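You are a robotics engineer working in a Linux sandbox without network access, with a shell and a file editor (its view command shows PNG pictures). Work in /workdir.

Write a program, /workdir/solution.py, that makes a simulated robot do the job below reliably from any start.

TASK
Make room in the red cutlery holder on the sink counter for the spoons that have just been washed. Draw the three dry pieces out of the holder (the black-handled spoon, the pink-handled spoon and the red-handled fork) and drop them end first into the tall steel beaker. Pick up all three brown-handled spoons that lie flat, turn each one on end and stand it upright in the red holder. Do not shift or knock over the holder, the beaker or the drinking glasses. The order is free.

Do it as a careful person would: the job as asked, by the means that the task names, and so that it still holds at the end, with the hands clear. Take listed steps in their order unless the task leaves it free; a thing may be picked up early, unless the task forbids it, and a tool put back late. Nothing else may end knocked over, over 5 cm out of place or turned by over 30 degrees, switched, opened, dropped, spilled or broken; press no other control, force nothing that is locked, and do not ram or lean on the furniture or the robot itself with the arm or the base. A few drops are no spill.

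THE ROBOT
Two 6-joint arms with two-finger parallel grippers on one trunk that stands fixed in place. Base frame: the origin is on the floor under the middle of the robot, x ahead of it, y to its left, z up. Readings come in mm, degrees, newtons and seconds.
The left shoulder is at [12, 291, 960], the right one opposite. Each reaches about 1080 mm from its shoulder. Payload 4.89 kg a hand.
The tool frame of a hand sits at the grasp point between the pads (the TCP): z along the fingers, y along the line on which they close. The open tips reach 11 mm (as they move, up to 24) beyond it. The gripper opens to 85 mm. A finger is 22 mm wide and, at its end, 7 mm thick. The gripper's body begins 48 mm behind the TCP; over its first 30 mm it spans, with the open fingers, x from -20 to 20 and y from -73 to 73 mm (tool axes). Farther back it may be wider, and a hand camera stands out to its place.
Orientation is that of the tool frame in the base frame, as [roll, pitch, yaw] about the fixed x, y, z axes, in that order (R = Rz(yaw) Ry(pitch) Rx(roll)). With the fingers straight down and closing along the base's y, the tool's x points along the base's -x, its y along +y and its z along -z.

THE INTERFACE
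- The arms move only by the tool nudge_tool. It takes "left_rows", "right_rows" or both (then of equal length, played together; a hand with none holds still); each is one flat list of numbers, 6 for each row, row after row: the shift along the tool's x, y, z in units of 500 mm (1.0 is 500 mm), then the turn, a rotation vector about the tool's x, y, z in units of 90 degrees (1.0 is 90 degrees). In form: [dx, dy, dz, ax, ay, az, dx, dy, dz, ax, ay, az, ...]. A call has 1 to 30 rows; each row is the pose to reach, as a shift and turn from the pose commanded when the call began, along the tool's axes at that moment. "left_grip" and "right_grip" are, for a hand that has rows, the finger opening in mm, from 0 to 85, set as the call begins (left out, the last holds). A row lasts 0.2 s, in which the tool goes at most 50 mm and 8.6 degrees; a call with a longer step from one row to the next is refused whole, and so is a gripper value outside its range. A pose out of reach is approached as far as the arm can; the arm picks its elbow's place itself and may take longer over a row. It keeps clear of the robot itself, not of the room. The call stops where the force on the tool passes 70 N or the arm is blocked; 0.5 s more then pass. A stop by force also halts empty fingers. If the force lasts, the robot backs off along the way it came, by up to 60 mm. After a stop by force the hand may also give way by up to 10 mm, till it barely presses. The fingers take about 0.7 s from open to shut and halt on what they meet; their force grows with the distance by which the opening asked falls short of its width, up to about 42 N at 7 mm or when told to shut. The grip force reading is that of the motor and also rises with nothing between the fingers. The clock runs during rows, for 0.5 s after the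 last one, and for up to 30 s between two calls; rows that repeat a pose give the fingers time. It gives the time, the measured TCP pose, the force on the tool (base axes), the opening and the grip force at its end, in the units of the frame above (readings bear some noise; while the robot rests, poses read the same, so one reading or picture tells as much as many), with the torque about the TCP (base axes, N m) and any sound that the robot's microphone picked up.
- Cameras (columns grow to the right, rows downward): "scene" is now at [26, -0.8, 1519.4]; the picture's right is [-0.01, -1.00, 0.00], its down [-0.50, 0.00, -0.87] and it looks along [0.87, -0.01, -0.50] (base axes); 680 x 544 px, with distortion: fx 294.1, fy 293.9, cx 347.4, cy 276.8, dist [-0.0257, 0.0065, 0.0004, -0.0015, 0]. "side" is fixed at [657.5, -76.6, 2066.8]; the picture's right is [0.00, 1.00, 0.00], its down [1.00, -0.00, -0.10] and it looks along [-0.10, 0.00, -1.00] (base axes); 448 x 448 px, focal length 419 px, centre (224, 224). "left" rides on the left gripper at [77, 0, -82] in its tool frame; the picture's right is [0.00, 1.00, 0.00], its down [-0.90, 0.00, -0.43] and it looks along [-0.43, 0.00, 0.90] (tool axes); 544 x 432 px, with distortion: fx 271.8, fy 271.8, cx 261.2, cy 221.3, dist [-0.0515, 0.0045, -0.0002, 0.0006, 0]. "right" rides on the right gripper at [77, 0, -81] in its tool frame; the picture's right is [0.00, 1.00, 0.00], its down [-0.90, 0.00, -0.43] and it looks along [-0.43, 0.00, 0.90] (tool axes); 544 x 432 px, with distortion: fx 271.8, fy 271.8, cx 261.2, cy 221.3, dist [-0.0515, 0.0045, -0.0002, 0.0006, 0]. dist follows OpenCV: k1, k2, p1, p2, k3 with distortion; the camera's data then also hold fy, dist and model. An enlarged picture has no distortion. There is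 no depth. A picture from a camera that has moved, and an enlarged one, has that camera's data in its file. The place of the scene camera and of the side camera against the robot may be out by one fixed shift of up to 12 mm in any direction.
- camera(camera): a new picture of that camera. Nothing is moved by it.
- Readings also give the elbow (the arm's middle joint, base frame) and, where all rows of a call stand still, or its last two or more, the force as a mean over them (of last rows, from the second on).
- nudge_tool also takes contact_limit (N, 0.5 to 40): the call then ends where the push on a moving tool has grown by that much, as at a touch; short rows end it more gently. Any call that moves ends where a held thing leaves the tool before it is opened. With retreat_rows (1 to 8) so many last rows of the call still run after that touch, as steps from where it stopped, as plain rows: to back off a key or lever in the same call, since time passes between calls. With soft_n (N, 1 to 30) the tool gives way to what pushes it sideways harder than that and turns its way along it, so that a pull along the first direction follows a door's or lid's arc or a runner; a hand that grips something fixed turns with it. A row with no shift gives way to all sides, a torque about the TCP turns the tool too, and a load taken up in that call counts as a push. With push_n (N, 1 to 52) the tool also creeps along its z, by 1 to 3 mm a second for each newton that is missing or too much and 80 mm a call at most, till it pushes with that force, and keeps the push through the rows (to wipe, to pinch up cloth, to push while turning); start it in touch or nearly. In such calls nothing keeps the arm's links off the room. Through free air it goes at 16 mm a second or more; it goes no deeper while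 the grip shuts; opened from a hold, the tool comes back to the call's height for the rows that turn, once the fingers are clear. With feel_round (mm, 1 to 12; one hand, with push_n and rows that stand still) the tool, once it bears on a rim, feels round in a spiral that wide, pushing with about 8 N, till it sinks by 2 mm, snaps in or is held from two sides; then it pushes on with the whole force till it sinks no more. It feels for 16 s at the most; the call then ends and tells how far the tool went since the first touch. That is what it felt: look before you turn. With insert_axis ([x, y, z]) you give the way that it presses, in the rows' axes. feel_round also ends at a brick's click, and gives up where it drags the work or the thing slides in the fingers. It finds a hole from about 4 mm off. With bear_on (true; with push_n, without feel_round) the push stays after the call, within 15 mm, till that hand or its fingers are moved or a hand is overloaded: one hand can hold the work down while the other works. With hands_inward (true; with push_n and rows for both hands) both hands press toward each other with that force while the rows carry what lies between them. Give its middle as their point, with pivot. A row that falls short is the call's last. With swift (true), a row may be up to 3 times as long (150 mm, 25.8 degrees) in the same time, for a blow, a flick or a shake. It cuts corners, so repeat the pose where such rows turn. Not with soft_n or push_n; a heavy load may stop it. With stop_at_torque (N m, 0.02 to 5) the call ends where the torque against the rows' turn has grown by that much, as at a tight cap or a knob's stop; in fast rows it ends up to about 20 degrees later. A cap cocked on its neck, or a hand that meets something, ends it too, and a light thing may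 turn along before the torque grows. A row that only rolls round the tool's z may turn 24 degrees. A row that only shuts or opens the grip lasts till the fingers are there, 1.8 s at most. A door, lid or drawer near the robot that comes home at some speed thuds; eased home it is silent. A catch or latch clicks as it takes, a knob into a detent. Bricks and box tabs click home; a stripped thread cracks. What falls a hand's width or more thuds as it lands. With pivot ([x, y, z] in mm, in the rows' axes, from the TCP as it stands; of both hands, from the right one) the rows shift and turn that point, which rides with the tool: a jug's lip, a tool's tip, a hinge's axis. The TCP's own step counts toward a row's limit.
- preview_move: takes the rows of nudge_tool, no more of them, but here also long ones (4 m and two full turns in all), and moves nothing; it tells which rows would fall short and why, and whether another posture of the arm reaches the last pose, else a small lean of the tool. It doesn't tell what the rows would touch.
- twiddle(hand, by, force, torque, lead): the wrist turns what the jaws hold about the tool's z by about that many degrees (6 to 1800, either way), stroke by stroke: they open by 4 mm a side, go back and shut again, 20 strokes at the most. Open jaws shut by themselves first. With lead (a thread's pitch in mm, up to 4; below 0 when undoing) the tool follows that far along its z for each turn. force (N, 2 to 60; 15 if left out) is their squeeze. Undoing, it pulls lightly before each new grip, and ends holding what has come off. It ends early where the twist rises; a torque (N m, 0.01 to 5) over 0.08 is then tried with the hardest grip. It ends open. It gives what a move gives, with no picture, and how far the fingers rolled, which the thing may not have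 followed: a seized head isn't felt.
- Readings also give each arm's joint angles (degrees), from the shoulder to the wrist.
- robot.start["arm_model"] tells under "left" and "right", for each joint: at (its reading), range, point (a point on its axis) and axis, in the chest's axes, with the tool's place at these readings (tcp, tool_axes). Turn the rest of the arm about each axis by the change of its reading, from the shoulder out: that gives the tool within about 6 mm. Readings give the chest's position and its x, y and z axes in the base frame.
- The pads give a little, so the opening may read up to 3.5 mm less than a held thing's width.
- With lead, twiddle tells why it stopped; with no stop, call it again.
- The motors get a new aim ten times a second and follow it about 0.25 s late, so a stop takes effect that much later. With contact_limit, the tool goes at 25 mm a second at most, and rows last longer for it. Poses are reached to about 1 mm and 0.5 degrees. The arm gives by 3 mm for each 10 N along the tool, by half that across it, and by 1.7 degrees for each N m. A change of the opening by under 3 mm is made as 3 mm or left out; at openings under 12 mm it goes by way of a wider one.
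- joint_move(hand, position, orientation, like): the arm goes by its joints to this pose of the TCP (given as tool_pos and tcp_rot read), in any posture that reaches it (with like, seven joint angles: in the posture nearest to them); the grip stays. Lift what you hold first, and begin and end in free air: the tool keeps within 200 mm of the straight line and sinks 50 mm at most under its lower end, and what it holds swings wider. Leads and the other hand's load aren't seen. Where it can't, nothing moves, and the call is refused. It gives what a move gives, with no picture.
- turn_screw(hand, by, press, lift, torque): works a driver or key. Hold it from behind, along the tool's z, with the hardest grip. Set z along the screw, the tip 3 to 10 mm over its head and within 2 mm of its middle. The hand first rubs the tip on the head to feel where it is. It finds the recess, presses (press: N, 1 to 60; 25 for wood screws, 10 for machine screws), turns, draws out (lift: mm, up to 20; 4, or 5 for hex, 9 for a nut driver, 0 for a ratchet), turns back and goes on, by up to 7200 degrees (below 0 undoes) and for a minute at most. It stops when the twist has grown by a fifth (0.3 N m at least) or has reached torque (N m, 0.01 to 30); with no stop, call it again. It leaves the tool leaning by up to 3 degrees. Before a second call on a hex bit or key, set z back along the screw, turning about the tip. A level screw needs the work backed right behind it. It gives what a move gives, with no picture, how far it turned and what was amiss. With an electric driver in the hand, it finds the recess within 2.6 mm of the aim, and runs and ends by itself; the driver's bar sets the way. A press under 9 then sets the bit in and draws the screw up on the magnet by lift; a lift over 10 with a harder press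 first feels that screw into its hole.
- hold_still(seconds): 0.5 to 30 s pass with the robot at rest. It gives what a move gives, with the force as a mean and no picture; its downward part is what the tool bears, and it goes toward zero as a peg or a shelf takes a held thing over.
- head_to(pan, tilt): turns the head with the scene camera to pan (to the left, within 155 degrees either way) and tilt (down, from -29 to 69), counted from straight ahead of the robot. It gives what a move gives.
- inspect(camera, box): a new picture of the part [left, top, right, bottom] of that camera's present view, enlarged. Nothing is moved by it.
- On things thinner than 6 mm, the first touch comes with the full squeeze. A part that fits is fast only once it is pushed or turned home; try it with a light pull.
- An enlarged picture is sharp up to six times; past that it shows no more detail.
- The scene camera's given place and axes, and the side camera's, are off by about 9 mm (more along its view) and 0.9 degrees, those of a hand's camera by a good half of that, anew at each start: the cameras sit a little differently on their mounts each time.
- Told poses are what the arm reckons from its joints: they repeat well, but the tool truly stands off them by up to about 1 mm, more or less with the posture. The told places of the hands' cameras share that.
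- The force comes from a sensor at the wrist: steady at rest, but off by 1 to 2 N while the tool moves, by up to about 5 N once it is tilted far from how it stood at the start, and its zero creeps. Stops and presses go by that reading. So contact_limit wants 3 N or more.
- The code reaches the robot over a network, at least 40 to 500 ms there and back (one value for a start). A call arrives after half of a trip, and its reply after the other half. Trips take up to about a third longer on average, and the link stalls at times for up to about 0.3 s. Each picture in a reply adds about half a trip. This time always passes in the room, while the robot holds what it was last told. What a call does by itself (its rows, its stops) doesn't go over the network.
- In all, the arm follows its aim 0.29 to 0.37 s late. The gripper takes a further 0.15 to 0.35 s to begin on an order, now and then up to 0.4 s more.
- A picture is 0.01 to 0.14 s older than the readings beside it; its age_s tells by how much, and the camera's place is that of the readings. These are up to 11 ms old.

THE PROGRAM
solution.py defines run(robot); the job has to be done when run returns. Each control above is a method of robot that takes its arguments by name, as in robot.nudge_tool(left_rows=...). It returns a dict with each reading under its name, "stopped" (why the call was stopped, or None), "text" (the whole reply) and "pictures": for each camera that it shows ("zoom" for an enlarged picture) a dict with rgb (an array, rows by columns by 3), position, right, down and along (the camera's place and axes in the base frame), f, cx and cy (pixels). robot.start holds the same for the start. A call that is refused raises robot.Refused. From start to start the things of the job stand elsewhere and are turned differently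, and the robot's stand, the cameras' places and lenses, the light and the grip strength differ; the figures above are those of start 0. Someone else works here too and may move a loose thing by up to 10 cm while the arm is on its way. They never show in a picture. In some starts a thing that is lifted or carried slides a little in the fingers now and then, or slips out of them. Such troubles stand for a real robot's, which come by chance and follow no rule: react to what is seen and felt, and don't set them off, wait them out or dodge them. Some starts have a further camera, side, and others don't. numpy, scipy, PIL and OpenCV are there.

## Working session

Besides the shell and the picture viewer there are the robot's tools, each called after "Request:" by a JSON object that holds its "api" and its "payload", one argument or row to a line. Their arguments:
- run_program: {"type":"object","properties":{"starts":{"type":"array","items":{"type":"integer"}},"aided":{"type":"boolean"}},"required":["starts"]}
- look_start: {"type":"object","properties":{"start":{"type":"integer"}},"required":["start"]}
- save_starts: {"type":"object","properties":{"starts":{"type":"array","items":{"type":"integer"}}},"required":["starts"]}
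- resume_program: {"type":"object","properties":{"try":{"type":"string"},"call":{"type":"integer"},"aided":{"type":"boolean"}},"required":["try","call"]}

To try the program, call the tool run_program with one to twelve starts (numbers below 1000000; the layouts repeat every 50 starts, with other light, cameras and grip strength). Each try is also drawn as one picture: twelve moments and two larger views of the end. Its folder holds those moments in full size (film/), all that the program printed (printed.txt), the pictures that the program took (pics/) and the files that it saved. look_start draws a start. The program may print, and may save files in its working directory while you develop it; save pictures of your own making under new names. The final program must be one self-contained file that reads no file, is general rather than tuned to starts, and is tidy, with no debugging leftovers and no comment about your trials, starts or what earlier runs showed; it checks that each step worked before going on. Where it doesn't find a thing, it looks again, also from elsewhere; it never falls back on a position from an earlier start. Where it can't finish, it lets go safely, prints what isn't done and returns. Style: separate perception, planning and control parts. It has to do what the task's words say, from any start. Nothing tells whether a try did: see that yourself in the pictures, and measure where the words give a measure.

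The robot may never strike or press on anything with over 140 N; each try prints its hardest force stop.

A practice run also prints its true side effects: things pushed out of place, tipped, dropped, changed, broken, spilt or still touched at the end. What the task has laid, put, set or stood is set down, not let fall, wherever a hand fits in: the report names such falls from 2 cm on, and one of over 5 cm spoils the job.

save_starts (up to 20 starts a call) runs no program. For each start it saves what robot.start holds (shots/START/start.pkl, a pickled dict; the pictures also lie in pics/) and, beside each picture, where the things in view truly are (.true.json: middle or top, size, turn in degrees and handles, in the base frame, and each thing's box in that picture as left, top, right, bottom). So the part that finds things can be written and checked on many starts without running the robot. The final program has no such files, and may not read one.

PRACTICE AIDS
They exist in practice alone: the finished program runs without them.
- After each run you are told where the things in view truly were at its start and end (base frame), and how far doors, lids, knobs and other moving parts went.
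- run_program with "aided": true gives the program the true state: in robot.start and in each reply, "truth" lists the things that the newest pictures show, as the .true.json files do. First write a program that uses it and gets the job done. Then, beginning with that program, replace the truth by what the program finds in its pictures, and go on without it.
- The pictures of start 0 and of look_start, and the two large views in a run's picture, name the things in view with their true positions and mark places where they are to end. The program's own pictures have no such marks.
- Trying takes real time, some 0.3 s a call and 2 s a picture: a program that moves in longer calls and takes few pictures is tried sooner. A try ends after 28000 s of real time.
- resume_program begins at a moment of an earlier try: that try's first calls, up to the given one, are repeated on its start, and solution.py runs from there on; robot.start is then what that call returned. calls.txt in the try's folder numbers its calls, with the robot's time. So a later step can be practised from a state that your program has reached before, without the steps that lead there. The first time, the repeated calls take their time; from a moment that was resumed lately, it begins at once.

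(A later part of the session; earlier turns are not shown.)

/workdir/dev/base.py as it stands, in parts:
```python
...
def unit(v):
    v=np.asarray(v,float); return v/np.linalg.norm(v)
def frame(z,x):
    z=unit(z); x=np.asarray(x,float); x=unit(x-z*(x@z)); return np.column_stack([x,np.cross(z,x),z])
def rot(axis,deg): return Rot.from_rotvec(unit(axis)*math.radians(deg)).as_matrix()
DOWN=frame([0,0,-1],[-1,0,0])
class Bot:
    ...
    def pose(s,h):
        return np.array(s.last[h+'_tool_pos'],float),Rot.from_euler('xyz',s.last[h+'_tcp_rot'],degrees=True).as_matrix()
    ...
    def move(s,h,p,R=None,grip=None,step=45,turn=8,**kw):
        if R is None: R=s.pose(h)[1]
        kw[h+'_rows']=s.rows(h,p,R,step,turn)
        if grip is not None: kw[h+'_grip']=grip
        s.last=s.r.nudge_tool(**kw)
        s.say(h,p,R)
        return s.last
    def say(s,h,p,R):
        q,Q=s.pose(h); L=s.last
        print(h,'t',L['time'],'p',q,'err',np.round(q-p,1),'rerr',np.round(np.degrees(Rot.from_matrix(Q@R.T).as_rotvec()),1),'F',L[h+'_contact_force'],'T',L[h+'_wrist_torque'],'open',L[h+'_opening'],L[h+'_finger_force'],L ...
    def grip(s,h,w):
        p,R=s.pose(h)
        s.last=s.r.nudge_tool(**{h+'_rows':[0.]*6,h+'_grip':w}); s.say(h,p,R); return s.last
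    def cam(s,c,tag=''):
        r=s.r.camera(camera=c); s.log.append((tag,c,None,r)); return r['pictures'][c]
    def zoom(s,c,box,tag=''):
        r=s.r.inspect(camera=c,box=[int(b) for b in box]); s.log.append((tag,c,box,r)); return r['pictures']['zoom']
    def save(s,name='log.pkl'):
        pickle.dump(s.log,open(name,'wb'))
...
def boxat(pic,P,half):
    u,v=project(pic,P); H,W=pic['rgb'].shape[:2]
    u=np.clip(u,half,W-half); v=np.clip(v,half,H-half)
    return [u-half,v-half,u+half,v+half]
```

```bash
cd /workdir; ls -R runs/003_start0 | head -60; head -c 3500 runs/003_start0/printed.txt; cat runs/003_start0/calls.txt | cut -c1-200
```

```text
runs/003_start0:
calls.txt
film
film.png
log.pkl
pics
printed.txt
solution.py

runs/003_start0/film:
00_0s.png
01_6s.png
02_6s.png
03_11s.png
04_17s.png
05_17s.png
06_23s.png
07_23s.png
08_28s.png
09_33s.png
10_33s.png
11_34s.png

runs/003_start0/pics:
000_left.json
000_left.png
000_right.json
000_right.png
000_scene.json
000_scene.png
000_side.json
000_side.png
001_zoom.json
001_zoom.png
005_right.json
005_right.png
006_zoom.json
006_zoom.png
008_right.json
008_right.png
010_zoom.json
010_zoom.png
014_right.json
014_right.png
015_zoom.json
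015_zoom.png
018_right.json
018_right.png
019_zoom.json
019_zoom.png
020_zoom.json
020_zoom.png
025_scene.json
025_scene.png
026_zoom.json
026_zoom.png
{'position': array([ 2.6000e+01, -8.0000e-01,  1.5194e+03]), 'right': array([-0.0075, -1.    ,  0.    ]), 'down': array([-0.4989,  0.0037, -0.8666]), 'along': array([ 0.8666, -0.0065, -0.499 ]), 'f': 1777.2, 'cx': 396.5, 'cy': 277.4, 'age_s': 0.029, 'rgb': (545, 680, 3)}
6.04 times; it has an f, cx and cy of its own
left t 2.8 p [ 350.3  400.2 1300.1] err [0.3 0.2 0.1] rerr [-0.1  0.  -0.1] F [0.3, 0.2, 0.1] T [-0.01, 0.03, -0.01] open 85.1 0.1 None []
time: 2.8
left_tool_pos: [350.3, 400.2, 1300.1]
left_tcp_rot: [-179.9, 0.0, 179.9]
left_contact_force: [0.3, 0.2, 0.1]
left_wrist_torque: [-0.01, 0.03, -0.01]
left_opening: 85.1
left_finger_force: 0.1
left_joint angles: [-23.6, -25.2, 0.0, 84.9, 59.8, 89.9, -23.6]
left_elbow: [-103.0, 340.9, 1345.0]
right_tool_pos: [366.4, -128.4, 1325.9]
right_tcp_rot: [179.9, 0.1, 179.9]
right_contact_force: [0.2, -0.2, 0.2]
right_wrist_torque: [0.03, 0.03, 0.01]
right_opening: 85.1
right_finger_force: 0.0
right_joint angles: [25.1, -6.1, 0.0, 68.0, 62.0, 89.9, 25.2]
right_elbow: [16.1, -433.0, 1382.8]
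left joints allow a turn about the tool's z of: [150.0, -190.0]
chest position: [0.1, 0.2, 960.0]
chest axes: [[1.0, 0.0, -0.0001], [0.0, 1.0, 0.0], [0.0001, 0.0, 1.0]]
head pan, tilt: [-0.4, 29.9]
right t 5.9 p [ 719.2    4.3 1184. ] err [-40.8 -15.7  14. ] rerr [ 0.2 -0.2 -0.1] F [-0.3, 0.2, 0.1] T [-0.03, -0.02, 0.01] open 85.1 0.0 None []
{'position': array([ 641.4,    3.5, 1265.7]), 'right': array([0.0015, 1.    , 0.0031]), 'down': array([ 0.9   , -0.0027,  0.4359]), 'along': array([ 0.4359,  0.0022, -0.9   ]), 'f': 517.4, 'cx': 236.5, 'cy': 35.2, 'age_s': 0.045, 'rgb': (435, 544, 3)}
right t 10.7 p [ 810.6  -70.7 1150. ] err [ 0.6 -0.7  0. ] rerr [ 0.2 -0.1 -0.1] F [-0.3, -0.6, 0.6] T [0.03, -0.07, 0.0] open 85.1 0.1 None []
right t 15.5 p [ 619.    20.4 1170.2] err [-1.   0.4  0.2] rerr [-0.3 -0.   0.1] F [0.3, 0.0, 0.6] T [0.02, 0.05, 0.0] open 85.1 0.2 None []
right t 17.4 p [ 610.1   60.2 1000.1] err [0.1 0.2 0.1] rerr [-0.2 -0.3  0.4] F [0.9, -1.3, 0.3] T [0.19, 0.07, -0.04] open 85.1 0.1 None []
{'position': array([ 573.8,   59.3, 1106.5]), 'right': array([-0.0058,  1.    , -0.0028]), 'down': array([0.9999, 0.0058, 0.0141]), 'along': array([ 0.0141, -0.0027, -0.9999]), 'f': 261.8, 'cx': 273.3, 'cy': 223.1, 'age_s': 0.045, 'rgb': (435, 544, 3)}
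right t 22.7 p [579.9 -70.4 970. ] err [-0.1 -0.4  0. ] rerr [ 0.5  0.2 -0.4] F [-0.5, -1.1, 1.7] T [-0.04, -0.08, -0.04] open 85.1 0.0 None []
right t 28.2 p [ 449.6 -198.6 1250.5] err [-0.4  1.4  0.5] rerr [-0.1 -0.1 -0. ] F [0.3, -0.1, -0.5] T [0.02, 0.06, -0.01] open 85.1 0.0 None []
right t 30.5 p [ 351.4 -399.5 1300.2] err [1.4 0.5 0.2] rerr [-0.1 -0.1 -0. ] F [-0.4, -0.5, 0.2] T [0.06, -0.05, 0.0] open 85.1 0.1 None []
time: 32.1
left_tool_pos: [350.1, 400.2, 1300.2]
left_tcp_rot: [179.9, 0.0, -180.0]
left_contact_force: [0.2, -0.3, -0.1]
left_wrist_torque: [0.04, 0.03, 0.0]
left_opening: 85.1
left_finger_force: 0.0
left_joint angles: [-23.4, -25.2, 0.0, 84.9, 59.8, 90.1, -23.5]
left_elbow: [-102.9, 341.9, 1345.0]
right_tool_pos: [351.5, -400.5, 1300.1]
right_tcp_rot: [-179.8, -0.1, -180.0]
right_contact_force: [-0.4, 0.0, 0.1]
right_wrist_torque: [0.01, -0.05, 0.01]
right_opening: 85.1
right_finger_force: 0.2
right_joint angles: [-23.2, -24.9, 0.0, 84.8, 59.9, 90.2, -23.3]
right_elbow: [-102.2, -342.9, 1345.0]
chest position: [0.0, 0.2, 960.0]
chest axes: [[1.0, 0.0, 0.0], [0.0, 1.0, 0.0], [0.0, 0.0, 1.0]]
head pan, tilt: [-0.1, 45.0] []
1 0.3 s inspect
2 2.8 s nudge_tool
3 5.9 s nudge_tool
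4 6.3 s camera
5 6.9 s inspect
6 10.7 s nudge_tool
7 11.1 s camera
8 11.7 s inspect
9 15.5 s nudge_tool
10 17.4 s nudge_tool
11 17.8 s camera
12 18.4 s inspect
13 22.7 s nudge_tool
14 23.1 s camera
15 23.7 s inspect
16 24.3 s inspect
17 28.2 s nudge_tool
18 30.5 s nudge_tool
19 32.1 s head_to
20 32.5 s camera
21 33.1 s inspect
```

```bash
cd /workdir; cat > dev/mont.py <<'E'
import sys
from PIL import Image, ImageDraw
def mont(files,cols,out='/workdir/dev/m.png',w=None,gamma=1.0,label=True):
    ims=[Image.open(f).convert('RGB') if isinstance(f,str) else Image.fromarray(f) for f in files]
    if w is None: w=min(i.width for i in ims)
    ims=[i.resize((w,int(i.height*w/i.width)),Image.LANCZOS) for i in ims]
    h=max(i.height for i in ims); rows=(len(ims)+cols-1)//cols
    W=Image.new('RGB',(w*cols,h*rows))
    for k,i in enumerate(ims):
        if gamma!=1: i=i.point(lambda v:int(255*(v/255)**gamma))
        if label and isinstance(files[k],str): ImageDraw.Draw(i).text((3,3),files[k].split('/')[-1],fill=(255,255,0))
        W.paste(i,((k%cols)*w,(k//cols)*h))
    W.save(out)
if __name__=='__main__':
    mont(sys.argv[4:],int(sys.argv[1]),w=int(sys.argv[2]),gamma=float(sys.argv[3]))
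E
P=runs/003_start0/pics; python3 dev/mont.py 3 544 0.8 $P/001_zoom.png $P/006_zoom.png $P/008_right.png $P/010_zoom.png $P/014_right.png $P/019_zoom.png $P/020_zoom.png $P/025_scene.png $P/026_zoom.png
```

```text
(no output)
```

View /workdir/dev/m.png

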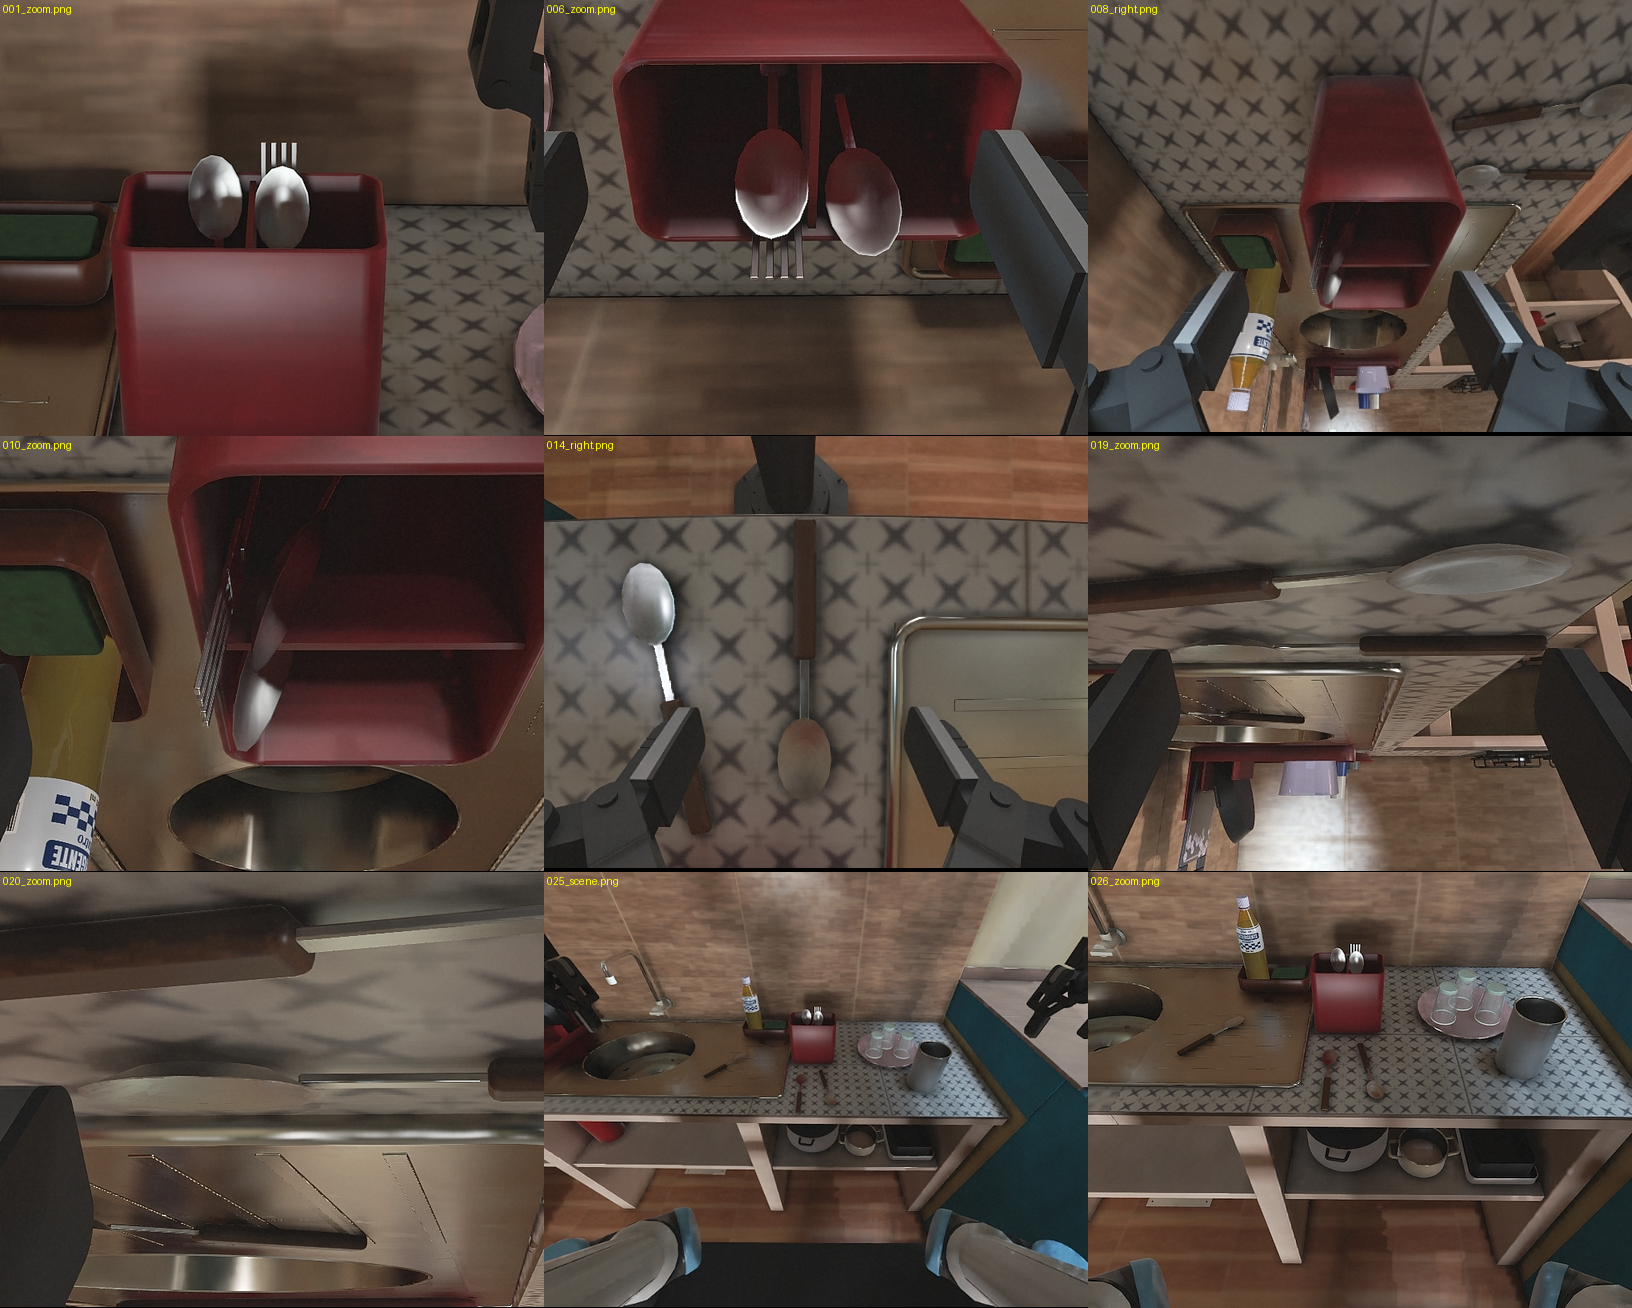

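```bash
cd /workdir; cat >> dev/base.py <<'E'
def hand_R(psi,a):
    return rot([0,0,1],psi)@rot([0,1,0],-a)@frame([0,0,-1],[1,0,0])
def tip(w): return 24-(57.15-math.sqrt(57.15**2-(w/2-5)**2))*13/14.05
def truth(b):
    for t in b.log[-1][3].get('truth',[]):
        print('   T',t['name'],t.get('centre',t.get('top')),t['yaw'],t.get('tilt'),t.get('foot_top_z'))
E
cat > dev/e2.py <<'E'
def run(robot):
    b=Bot(robot)
    b.move('left',[350,400,1300],DOWN)
    h='right'
    c=np.array([607,-29,924.]); psi=192; u=np.array([math.cos(math.radians(psi)),math.sin(math.radians(psi)),0])
    R=hand_R(psi,0)
    g=c+u*(92.5+3)
    b.move(h,g+[0,0,40],R,grip=45)
    b.move(h,g+[0,0,10],R,step=2,contact_limit=4)
    b.last=robot.hold_still(seconds=0.5); b.say(h,g,R)
    p=b.pose(h)[0]
    b.move(h,p+[0,0,3],R)
    b.grip(h,0)
    b.cam(h); truth(b)
    b.grip(h,45)
    g=c+u*(66.5)
    b.move(h,g+[0,0,40],R)
    R=hand_R(psi,-20)
    corner=R@np.array([11,0,tip(30)])
    t=g-corner+u*3; t[2]=920-corner[2]
    b.move(h,t+[0,0,10],R)
    b.move(h,t+[0,0,-10],R,step=2,contact_limit=4)
    b.last=robot.hold_still(seconds=0.5); b.say(h,t,R)
    b.move(h,t+[0,0,0.5],R)
    b.grip(h,0)
    b.cam(h); truth(b)
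    b.move(h,t+[0,0,60],R,step=20)
    b.cam(h); truth(b)
    b.move(h,[650,-100,1150],hand_R(psi,0))
    b.move(h,[650,-100,1150],hand_R(350,0))
    b.cam(h); truth(b)
    b.move(h,[700,-100,1280],hand_R(350,70))
    b.cam(h); truth(b)
    print(b.last['right_joint angles'])
    b.last=robot.hold_still(seconds=20); b.say(h,t,R)
    b.cam('scene'); truth(b)
    b.cam(h)
    b.move(h,[640,-370,1280],hand_R(320,70))
    print(b.last['right_joint angles'])
    b.cam(h); truth(b)
    b.cam('scene')
    b.save()
E
cat dev/base.py dev/e2.py > solution.py
```

```text
(no output)
```

Request:
{"api": "run_program", "payload": {
  "starts": [0],
  "aided": true
}}

```text
start 0: the program ran to its end; ended at 67 s after 28 calls; force stops 0; side effects: spoon is still touched; picture: runs/004_start0/film.png
truly, at the start (base frame, mm): spoon middle [791.0, 1.0, 1011.0], turned -1.0 degrees; steel beaker middle [633.0, -370.0, 995.0], turned -99.0 degrees; fork middle [823.0, 3.0, 1016.0], turned 0.0 degrees; spoon middle [804.0, 39.0, 1013.0], turned 16.0 degrees; spoon middle [721.0, 349.0, 927.0], turned -39.0 degrees; cutlery holder top [790.0, 20.0, 924.0], turned -90.0 degrees; spoon middle [580.0, 60.0, 924.0], turned 0.0 degrees; spoon middle [607.0, -29.0, 924.0], turned -168.0 degrees
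truly, at the end (base frame, mm): spoon middle [823.0, -7.0, 1011.0], turned 17.0 degrees; steel beaker middle [633.0, -370.0, 995.0], turned -99.0 degrees; fork middle [854.0, 4.0, 1016.0], turned 17.0 degrees; spoon middle [826.0, 33.0, 1012.0], turned 34.0 degrees; spoon middle [721.0, 349.0, 927.0], turned -39.0 degrees; spoon middle [580.0, 60.0, 924.0], turned 0.0 degrees; spoon middle [665.0, -391.0, 1211.0], turned 141.0 degrees; drinking glass middle [810.0, -343.0, 970.0], turned -90.0 degrees; drinking glass middle [810.0, -227.0, 970.0], turned -90.0 degrees; drinking glass middle [875.0, -285.0, 970.0], turned -90.0 degrees; glass tray middle [830.0, -285.0, 930.0], turned -90.0 degrees
7 [924.0, 1097.0]
   T steel beaker [633.0, -370.0, 995.0] -99.0 0 [920.0, 1070.0]
   T fork [854.0, 4.0, 1016.0] 17.0 83 [924.0, 1108.0]
   T spoon [826.0, 33.0, 1012.0] 34.0 70 [924.0, 1101.0]
   T spoon [721.0, 349.0, 927.0] -39.0 0 [923.0, 931.0]
   T spoon [580.0, 60.0, 924.0] 0.0 0 [920.0, 928.0]
   T spoon [731.0, -105.0, 1211.0] 170.0 98 [1119.0, 1304.0]
   T cutlery holder [818.0, 10.0, 1002.0] -73.0 0 [920.0, 1085.0]
   T drinking glass [810.0, -227.0, 970.0] -90.0 180 [924.0, 1016.0]
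   T drinking glass [875.0, -285.0, 970.0] -90.0 180 [924.0, 1016.0]
   T drinking glass [810.0, -343.0, 970.0] -90.0 180 [924.0, 1016.0]
   T glass tray [830.0, -285.0, 930.0] -90.0 0 [920.0, 941.0]
[26.7, 15.3, 0.0, 89.1, 169.7, 124.3, -165.2]
right t 61.9 p [ 700.1 -100.1 1280. ] err [158.7 -57.2 334.5] rerr [-117.    -2.   115.2] F [-2.3, 0.7, 3.7] T [0.03, 0.4, -0.08] open 29.7 42.1 None []
   T spoon [823.0, -7.0, 1011.0] 17.0 67 [924.0, 1097.0]
   T steel beaker [633.0, -370.0, 995.0] -99.0 0 [920.0, 1070.0]
   T fork [854.0, 4.0, 1016.0] 17.0 83 [924.0, 1108.0]
   T spoon [826.0, 33.0, 1012.0] 34.0 70 [924.0, 1101.0]
   T spoon [721.0, 349.0, 927.0] -39.0 0 [923.0, 931.0]
   T spoon [580.0, 60.0, 924.0] 0.0 0 [920.0, 928.0]
   T spoon [731.0, -105.0, 1211.0] 170.0 97 [1119.0, 1303.0]
   T cutlery holder [818.0, 10.0, 1002.0] -73.0 0 [920.0, 1085.0]
   T drinking glass [810.0, -227.0, 970.0] -90.0 180 [924.0, 1016.0]
   T drinking glass [875.0, -285.0, 970.0] -90.0 180 [924.0, 1016.0]
   T drinking glass [810.0, -343.0, 970.0] -90.0 180 [924.0, 1016.0]
   T glass tray [830.0, -285.0, 930.0] -90.0 0 [920.0, 941.0]
right t 65.7 p [ 640.7 -370.8 1279.4] err [ 0.7 -0.8 -0.6] rerr [ 0.2 -0.1  0.4] F [-1.6, 1.0, 3.2] T [0.24, 0.3, -0.01] open 29.7 42.1 None []
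[8.3, 0.8, 0.0, 105.7, 168.0, 134.2, -159.1]
   T spoon [823.0, -7.0, 1011.0] 17.0 67 [924.0, 1097.0]
   T steel beaker [633.0, -370.0, 995.0] -99.0 0 [920.0, 1070.0]
   T fork [854.0, 4.0, 1016.0] 17.0 83 [924.0, 1108.0]
   T spoon [826.0, 33.0, 1012.0] 34.0 70 [924.0, 1101.0]
   T spoon [721.0, 349.0, 927.0] -39.0 0 [923.0, 931.0]
   T spoon [580.0, 60.0, 924.0] 0.0 0 [920.0, 928.0]
   T spoon [665.0, -391.0, 1211.0] 141.0 98 [1118.0, 1303.0]
   T drinking glass [810.0, -343.0, 970.0] -90.0 180 [924.0, 1016.0]
   T drinking glass [810.0, -227.0, 970.0] -90.0 180 [924.0, 1016.0]
   T drinking glass [875.0, -285.0, 970.0] -90.0 180 [924.0, 1016.0]
   T glass tray [830.0, -285.0, 930.0] -90.0 0 [920.0, 941.0]
```

```bash
cd /workdir; grep -v -E "glass|beaker|fork|721.0, 349|580.0, 60|791.0, 1.0|804.0, 39|823.0, -7|826.0, 33" runs/004_start0/printed.txt | head -32 | cut -c1-190;  P=runs/004_start0/pics; python3 dev/mont.py 3 480 0.8 $(ls $P/*.png | grep -v 000_)
```

```text
left t 2.2 p [ 350.2  400.1 1300.4] err [0.2 0.1 0.4] rerr [-0.1 -0.   0. ] F [0.1, -0.4, 0.1] T [0.05, 0.01, 0.0] open 85.1 0.1 None []
right t 5.1 p [513.6 -48.7 963.8] err [ 0.   0.2 -0.2] rerr [-0.1 -0.  -0.1] F [-0.4, -0.2, 0.7] T [0.03, -0.05, 0.01] open 45.3 0.1 None []
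right t 8.8 p [513.6 -48.6 942. ] err [0.  0.3 8. ] rerr [-0.1 -0.1 -0.1] F [-0.6, -0.4, 0.9] T [0.06, -0.07, 0.01] open 45.3 0.0 stopped in row 14 (right hand): the force on the tool change
right t 10.2 p [513.5 -48.6 942. ] err [-0.1  0.3 18. ] rerr [-0.1 -0.1 -0.1] F [-0.3, -0.4, 0.5] T [0.06, -0.04, 0.0] open 45.3 0.0 None []
right t 11.5 p [513.6 -48.7 944.9] err [ 0.1 -0.1 -0.1] rerr [0.3 0.3 0.4] F [-0.2, -0.8, -0.2] T [0.1, -0.01, 0.0] open 45.3 0.1 None []
right t 13.2 p [513.5 -48.6 944.9] err [-0.1  0.1  0. ] rerr [-0.2 -0.1 -0.2] F [0.0, 0.2, -0.1] T [-0.03, 0.0, 0.0] open 29.9 42.0 None []
   T cutlery holder [790.0, 20.0, 924.0] -90.0 None None
   T spoon [607.0, -29.0, 924.0] -168.0 0 [920.0, 928.0]
   T cutlery holder [790.0, 20.0, 1002.0] -90.0 0 [920.0, 1085.0]
   T flat lid [710.0, 25.0, 652.0] -90.0 0 [650.0, 654.0]
   T big pot [710.0, 25.0, 588.0] -10.0 0 [525.0, 650.0]
   T enamel pot [640.0, -200.0, 560.0] -85.0 0 [525.0, 595.0]
right t 15.7 p [513.5 -48.7 944.9] err [ 0.  -0.1  0. ] rerr [0. 0. 0.] F [-0.4, -0.2, -0.4] T [0.03, -0.05, 0.0] open 44.9 0.0 None []
right t 17.0 p [541.9 -43.  964.2] err [-0.1 -0.2  0.2] rerr [0.2 0.2 0.2] F [-0.1, -0.1, 0.0] T [0.0, -0.03, 0.0] open 44.9 0.1 None []
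right t 18.7 p [541.2 -42.9 955.6] err [-0.2  0.   0.1] rerr [-0.2 -0.4 -0.1] F [-0.7, 0.3, 0.8] T [-0.07, -0.06, -0.03] open 44.9 0.1 None []
right t 21.5 p [541.6 -42.6 944.6] err [0.2 0.3 9.1] rerr [-0.  0. -0.] F [-0.9, 0.5, 1.7] T [-0.11, -0.1, -0.05] open 44.9 0.2 stopped in row 9 (right hand): the force on the tool changed b
right t 22.9 p [541.6 -42.5 944.6] err [ 0.2  0.4 -0.9] rerr [-0.1 -0.  -0. ] F [-1.1, 0.8, 1.2] T [-0.14, -0.08, -0.05] open 44.9 0.0 None []
right t 24.3 p [541.5 -43.8 945.8] err [ 0.1 -0.9 -0.2] rerr [-0.1 -0.  -0. ] F [-0.8, 0.6, 1.0] T [-0.1, -0.06, -0.04] open 44.9 0.1 None []
right t 26.7 p [541.5 -43.4 946.4] err [0.  0.4 0.6] rerr [0. 0. 0.] F [-1.3, 0.7, 0.8] T [-0.11, -0.14, -0.05] open 29.7 41.8 None []
   T cutlery holder [790.0, 20.0, 924.0] -90.0 None None
   T spoon [607.0, -29.0, 924.0] -168.0 0 [920.0, 928.0]
   T cutlery holder [790.0, 20.0, 1002.0] -90.0 0 [920.0, 1085.0]
   T flat lid [710.0, 25.0, 652.0] -90.0 0 [650.0, 654.0]
   T big pot [710.0, 25.0, 588.0] -10.0 0 [525.0, 650.0]
   T enamel pot [640.0, -200.0, 560.0] -85.0 0 [525.0, 595.0]
right t 29.0 p [ 540.8  -43.3 1005.4] err [-0.6 -0.4 -0.1] rerr [-0.1 -0.  -0. ] F [-1.1, 0.6, 0.3] T [-0.11, -0.1, -0.06] open 29.7 41.7 None []
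   T cutlery holder [790.0, 20.0, 924.0] -90.0 None None
   T spoon [606.0, -29.0, 983.0] -168.0 0 [979.0, 987.0]
   T cutlery holder [790.0, 20.0, 1002.0] -90.0 0 [920.0, 1085.0]
   T flat lid [710.0, 25.0, 652.0] -90.0 0 [650.0, 654.0]
right t 31.7 p [ 649.6 -100.5 1149.2] err [-0.4 -0.5 -0.8] rerr [ 0.5  0.1 -0. ] F [-0.7, -0.3, 0.2] T [0.03, 0.01, 0.02] open 29.9 41.4 None []
right t 36.8 p [ 651.  -100.1 1150.1] err [ 1.  -0.1  0.1] rerr [-0.4 -0.1 -0. ] F [-0.2, 0.0, 0.0] T [0.0, -0.03, 0.01] open 29.7 42.0 None []
```

View /workdir/dev/m.png

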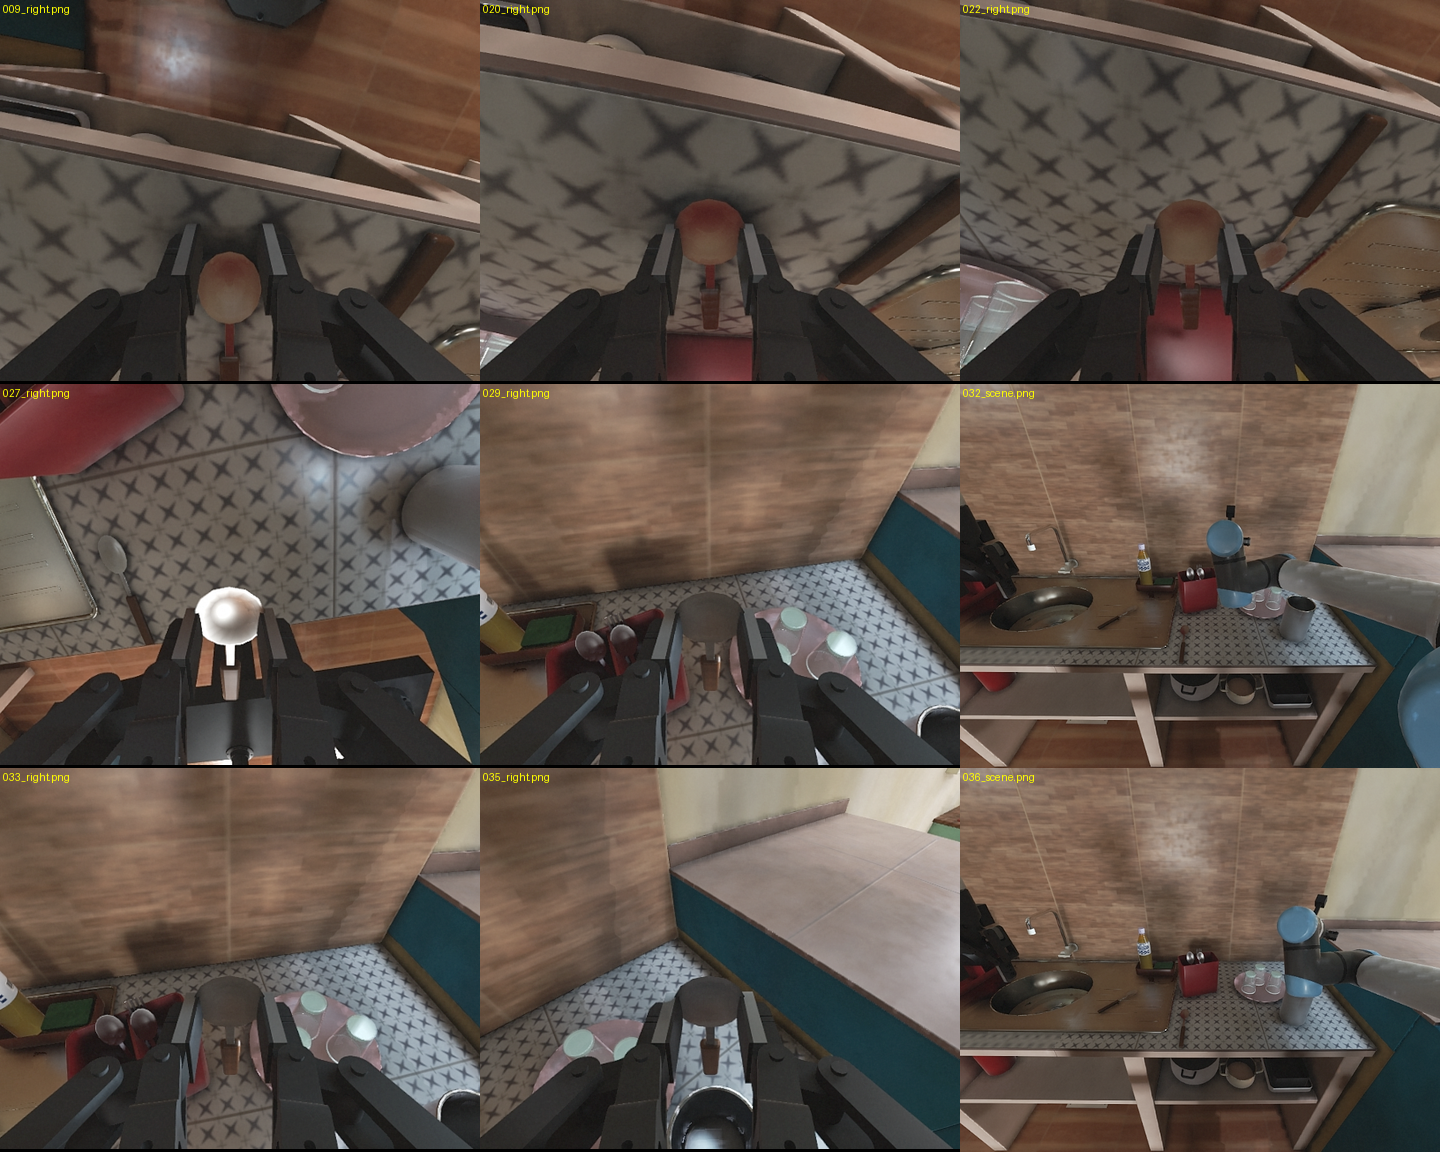

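```bash
cd /workdir; cat > dev/e3.py <<'E'
CAM=np.array([77,0,-82.]); LOOK=unit([-0.43,0,0.9])
def view(b,h,T,psi,a,d,grip=None):
    R=hand_R(psi,a); p=np.asarray(T,float)-R@(CAM+LOOK*d)
    b.move(h,p,R,grip=grip)
def run(robot):
    b=Bot(robot)
    b.move('left',[350,400,1300],DOWN)
    T=[620,-100,920]
    h='right'
    for psi,a,d in [(180,-10,420),(180,25,340),(265,25,340),(340,55,420)]:
        view(b,h,T,psi,a,d); b.cam(h,'cal')
    H=[t for t in b.log[-1][3]['truth'] if t['name']=='cutlery holder'][0]; H=np.array(H.get('centre',H.get('top')));H[2]=1085
    view(b,h,H,360,60,200); p=b.cam(h,'h'); b.zoom(h,boxat(p,H,120),'h')
    view(b,h,H,360,45,170); p=b.cam(h,'h'); b.zoom(h,boxat(p,H,135),'h')
    b.move(h,H+[-170,-30,50],hand_R(0,58)); p=b.cam(h,'h'); b.zoom(h,boxat(p,H+[20,0,0],100),'h')
    B=np.array([t for l in b.log for t in l[3]['truth'] if t['name']=='steel beaker'][-1]['centre']); B[2]=1070
    b.move(h,H+[-170,-30,150],hand_R(0,58))
    view(b,h,B,320,30,220); p=b.cam(h,'b'); b.zoom(h,boxat(p,B,90),'b')
    b.move(h,[450,-250,1300],hand_R(200,0))
    b.move(h,[450,-250,1300],hand_R(180,0),grip=40)
    h='left'
    view(b,h,[450,-250,1400],180+60,80,600)
    b.move(h,[450,150,1300],hand_R(270,90)); p=b.cam(h,'g'); b.zoom(h,boxat(p,[420,-250,1400],100),'g')
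    b.move('right',[450,-250,1300],hand_R(90,0)); b.zoom(h,boxat(p,[420,-250,1400],100),'g')
    b.move('right',[350,-400,1300],DOWN)
    for psi,a,d in [(180,-10,420),(180,25,340),(95,25,340),(20,55,420)]:
        view(b,h,T,psi,a,d); b.cam(h,'cal')
    view(b,h,H,0,60,200); p=b.cam(h,'h'); b.zoom(h,boxat(p,H,120),'h')
    b.save()
E
cat dev/base.py dev/e3.py | sed 's/^        print(h,.t.,/        if np.abs(q-p).max()>5 or L["stopped"]: print(h,"t",/' > solution.py
```

```text
(no output)
```

Request:
{"api": "run_program", "payload": {
  "starts": [0,3,4],
  "aided": true
}}

```text
start 0: the program ran to its end; ended at 66 s after 42 calls; force stops 0; side effects: none; picture: runs/005_start0/film.png
truly, at the start (base frame, mm): spoon middle [791.0, 1.0, 1011.0], turned -1.0 degrees; steel beaker middle [633.0, -370.0, 995.0], turned -99.0 degrees; fork middle [823.0, 3.0, 1016.0], turned 0.0 degrees; spoon middle [804.0, 39.0, 1013.0], turned 16.0 degrees; spoon middle [721.0, 349.0, 927.0], turned -39.0 degrees; cutlery holder top [790.0, 20.0, 924.0], turned -90.0 degrees; spoon middle [580.0, 60.0, 924.0], turned 0.0 degrees; spoon middle [607.0, -29.0, 924.0], turned -168.0 degrees
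truly, at the end (base frame, mm): spoon middle [791.0, 1.0, 1011.0], turned -1.0 degrees; steel beaker middle [633.0, -370.0, 995.0], turned -99.0 degrees; fork middle [823.0, 3.0, 1016.0], turned 0.0 degrees; spoon middle [804.0, 39.0, 1013.0], turned 16.0 degrees; spoon middle [721.0, 349.0, 927.0], turned -39.0 degrees; cutlery holder top [790.0, 20.0, 924.0], turned -90.0 degrees; spoon middle [580.0, 60.0, 924.0], turned 0.0 degrees; spoon middle [607.0, -29.0, 924.0], turned -168.0 degrees; cutlery holder middle [790.0, 20.0, 1002.0], turned -90.0 degrees; drinking glass middle [810.0, -227.0, 970.0], turned -90.0 degrees; drinking glass middle [810.0, -343.0, 970.0], turned -90.0 degrees; glass tray middle [830.0, -285.0, 930.0], turned -90.0 degrees; drinking glass middle [875.0, -285.0, 970.0], turned -90.0 degrees
left t 39.9 p [ 459.1  300.2 1425.3] err [-201.3  185.7 -233.4] rerr [ 27.1 -46.8 -32.3] F [0.6, 0.0, 0.4] T [0.02, 0.05, -0.01] open 85.1 0.0 None []
left t 58.9 p [ 590.7 -100.1 1166.9] err [-61.2  -0.1  13.8] rerr [ -0.2 -11.7  -0. ] F [0.0, 0.1, 0.7] T [0.0, -0.01, 0.01] open 85.1 0.0 None []
left t 60.9 p [ 589.5  -98.7 1165.6] err [-33.3  33.1  12.5] rerr [-8.8 -9.2 83.2] F [0.4, -0.4, 0.2] T [0.05, 0.03, 0.0] open 85.1 0.1 None []
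left t 62.8 p [ 587.7  -99.3 1164.3] err [140.2  63.5 -11.3] rerr [-56.6  -8.9 147.8] F [0.4, -0.5, -0.3] T [0.06, 0.04, -0.02] open 85.1 0.0 None []
left t 64.7 p [ 587.5  -97.  1163.4] err [-121.8 -117.    21.2] rerr [-69.8   1.4 161.5] F [-0.2, -0.2, 0.2] T [0.02, -0.04, 0.01] open 85.1 0.0 None []

start 3: the program ran to its end; ended at 64 s after 42 calls; force stops 0; side effects: none; picture: runs/005_start3/film.png
truly, at the start (base frame, mm): spoon middle [741.0, 1.0, 1011.0], turned -1.0 degrees; steel beaker middle [535.0, -314.0, 995.0], turned -5.0 degrees; fork middle [773.0, 3.0, 1016.0], turned 0.0 degrees; spoon middle [754.0, 38.0, 1013.0], turned 16.0 degrees; spoon middle [699.0, 290.0, 927.0], turned -136.0 degrees; cutlery holder top [740.0, 20.0, 924.0], turned -90.0 degrees; spoon middle [503.0, 25.0, 924.0], turned -179.0 degrees; spoon middle [546.0, -134.0, 924.0], turned -3.0 degrees
truly, at the end (base frame, mm): spoon middle [741.0, 1.0, 1011.0], turned -1.0 degrees; steel beaker middle [535.0, -314.0, 995.0], turned -5.0 degrees; fork middle [773.0, 3.0, 1016.0], turned 0.0 degrees; spoon middle [754.0, 38.0, 1013.0], turned 16.0 degrees; spoon middle [699.0, 290.0, 927.0], turned -136.0 degrees; cutlery holder top [740.0, 20.0, 924.0], turned -90.0 degrees; spoon middle [503.0, 25.0, 924.0], turned -179.0 degrees; spoon middle [546.0, -134.0, 924.0], turned -3.0 degrees; cutlery holder middle [740.0, 20.0, 1002.0], turned -90.0 degrees; drinking glass middle [760.0, -227.0, 970.0], turned -90.0 degrees; drinking glass middle [760.0, -343.0, 970.0], turned -90.0 degrees; drinking glass middle [825.0, -285.0, 970.0], turned -90.0 degrees; glass tray middle [780.0, -285.0, 930.0], turned -90.0 degrees
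left t 38.1 p [ 459.4  300.  1425.5] err [-201.   185.5 -233.2] rerr [ 27.4 -47.2 -32.3] F [1.6, -2.2, -0.6] T [0.22, 0.21, -0.21] open 85.1 0.1 None []
left t 57.1 p [ 590.6 -100.6 1165.8] err [-61.3  -0.6  12.7] rerr [ -0.2 -11.5  -0.1] F [0.6, -0.2, 0.5] T [0.03, 0.05, -0.04] open 85.1 0.0 None []
left t 59.0 p [ 590.3 -100.  1164.4] err [-32.5  31.8  11.3] rerr [-8.7 -9.1 83. ] F [0.7, -0.7, 0.6] T [0.09, 0.06, -0.05] open 85.1 0.2 None []
left t 60.8 p [ 588.2  -99.8 1164.3] err [140.7  63.  -11.3] rerr [-56.8  -9.  148. ] F [0.6, 0.0, -0.2] T [-0.02, 0.06, -0.04] open 85.1 0.0 None []
left t 62.6 p [ 587.4  -98.1 1163.1] err [ -71.9 -118.1   20.9] rerr [-69.7   1.4 161.4] F [0.8, -0.6, -0.5] T [0.07, 0.11, -0.05] open 85.1 0.0 None []

start 4: the program ran to its end; ended at 64 s after 42 calls; force stops 0; side effects: none; picture: runs/005_start4/film.png
truly, at the start (base frame, mm): spoon middle [841.0, 1.0, 1011.0], turned -1.0 degrees; steel beaker middle [580.0, -365.0, 995.0], turned 2.0 degrees; fork middle [873.0, 3.0, 1016.0], turned 0.0 degrees; spoon middle [854.0, 39.0, 1013.0], turned 16.0 degrees; spoon middle [790.0, 327.0, 927.0], turned -12.0 degrees; spoon middle [698.0, -13.0, 924.0], turned 127.0 degrees; spoon middle [565.0, -164.0, 924.0], turned 108.0 degrees
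truly, at the end (base frame, mm): spoon middle [841.0, 1.0, 1011.0], turned -1.0 degrees; steel beaker middle [580.0, -365.0, 995.0], turned 2.0 degrees; fork middle [873.0, 3.0, 1016.0], turned 0.0 degrees; spoon middle [854.0, 39.0, 1013.0], turned 16.0 degrees; spoon middle [790.0, 327.0, 927.0], turned -12.0 degrees; spoon middle [698.0, -13.0, 924.0], turned 127.0 degrees; spoon middle [565.0, -164.0, 924.0], turned 108.0 degrees; cutlery holder middle [840.0, 20.0, 1002.0], turned -90.0 degrees; drinking glass middle [860.0, -227.0, 970.0], turned -90.0 degrees; drinking glass middle [860.0, -343.0, 970.0], turned -90.0 degrees; glass tray middle [880.0, -285.0, 930.0], turned -90.0 degrees; drinking glass middle [925.0, -285.0, 970.0], turned -90.0 degrees
left t 39.1 p [ 459.3  299.2 1425.6] err [-201.1  184.7 -233.1] rerr [ 27.2 -47.  -32.4] F [-0.8, -0.1, 1.6] T [0.08, -0.18, 0.02] open 85.2 0.1 None []
left t 57.4 p [ 591.   -99.4 1165.4] err [-60.9   0.6  12.3] rerr [  0.  -11.7   0.1] F [0.1, -0.1, 0.5] T [0.02, -0.01, 0.02] open 85.2 0.1 None []
left t 59.1 p [ 590.6  -99.5 1164.4] err [-32.2  32.3  11.3] rerr [-8.7 -9.4 83.3] F [0.1, 0.0, 1.1] T [0.0, -0.03, 0.01] open 85.2 0.1 None []
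left t 60.8 p [ 588.8  -99.4 1163.8] err [141.3  63.4 -11.8] rerr [-56.8  -9.2 147.6] F [-0.2, 0.0, 1.0] T [0.02, -0.06, 0.01] open 85.2 0.0 None []
left t 62.5 p [ 588.3  -97.6 1163.7] err [-171.  -117.6   21.5] rerr [-69.9   1.5 161.9] F [-0.4, 0.1, 1.3] T [0.01, -0.11, 0.0] open 85.2 0.0 None []
```

```bash
cd /workdir; P=runs/005_start0/pics; ls $P/*zoom.png; Q=runs/005_start4/pics; python3 dev/mont.py 3 544 0.7 $(ls $P/*zoom.png | head -6) $(ls $Q/*zoom.png | head -3)
```

```text
runs/005_start0/pics/014_zoom.png
runs/005_start0/pics/018_zoom.png
runs/005_start0/pics/021_zoom.png
runs/005_start0/pics/026_zoom.png
runs/005_start0/pics/034_zoom.png
runs/005_start0/pics/036_zoom.png
runs/005_start0/pics/051_zoom.png
```

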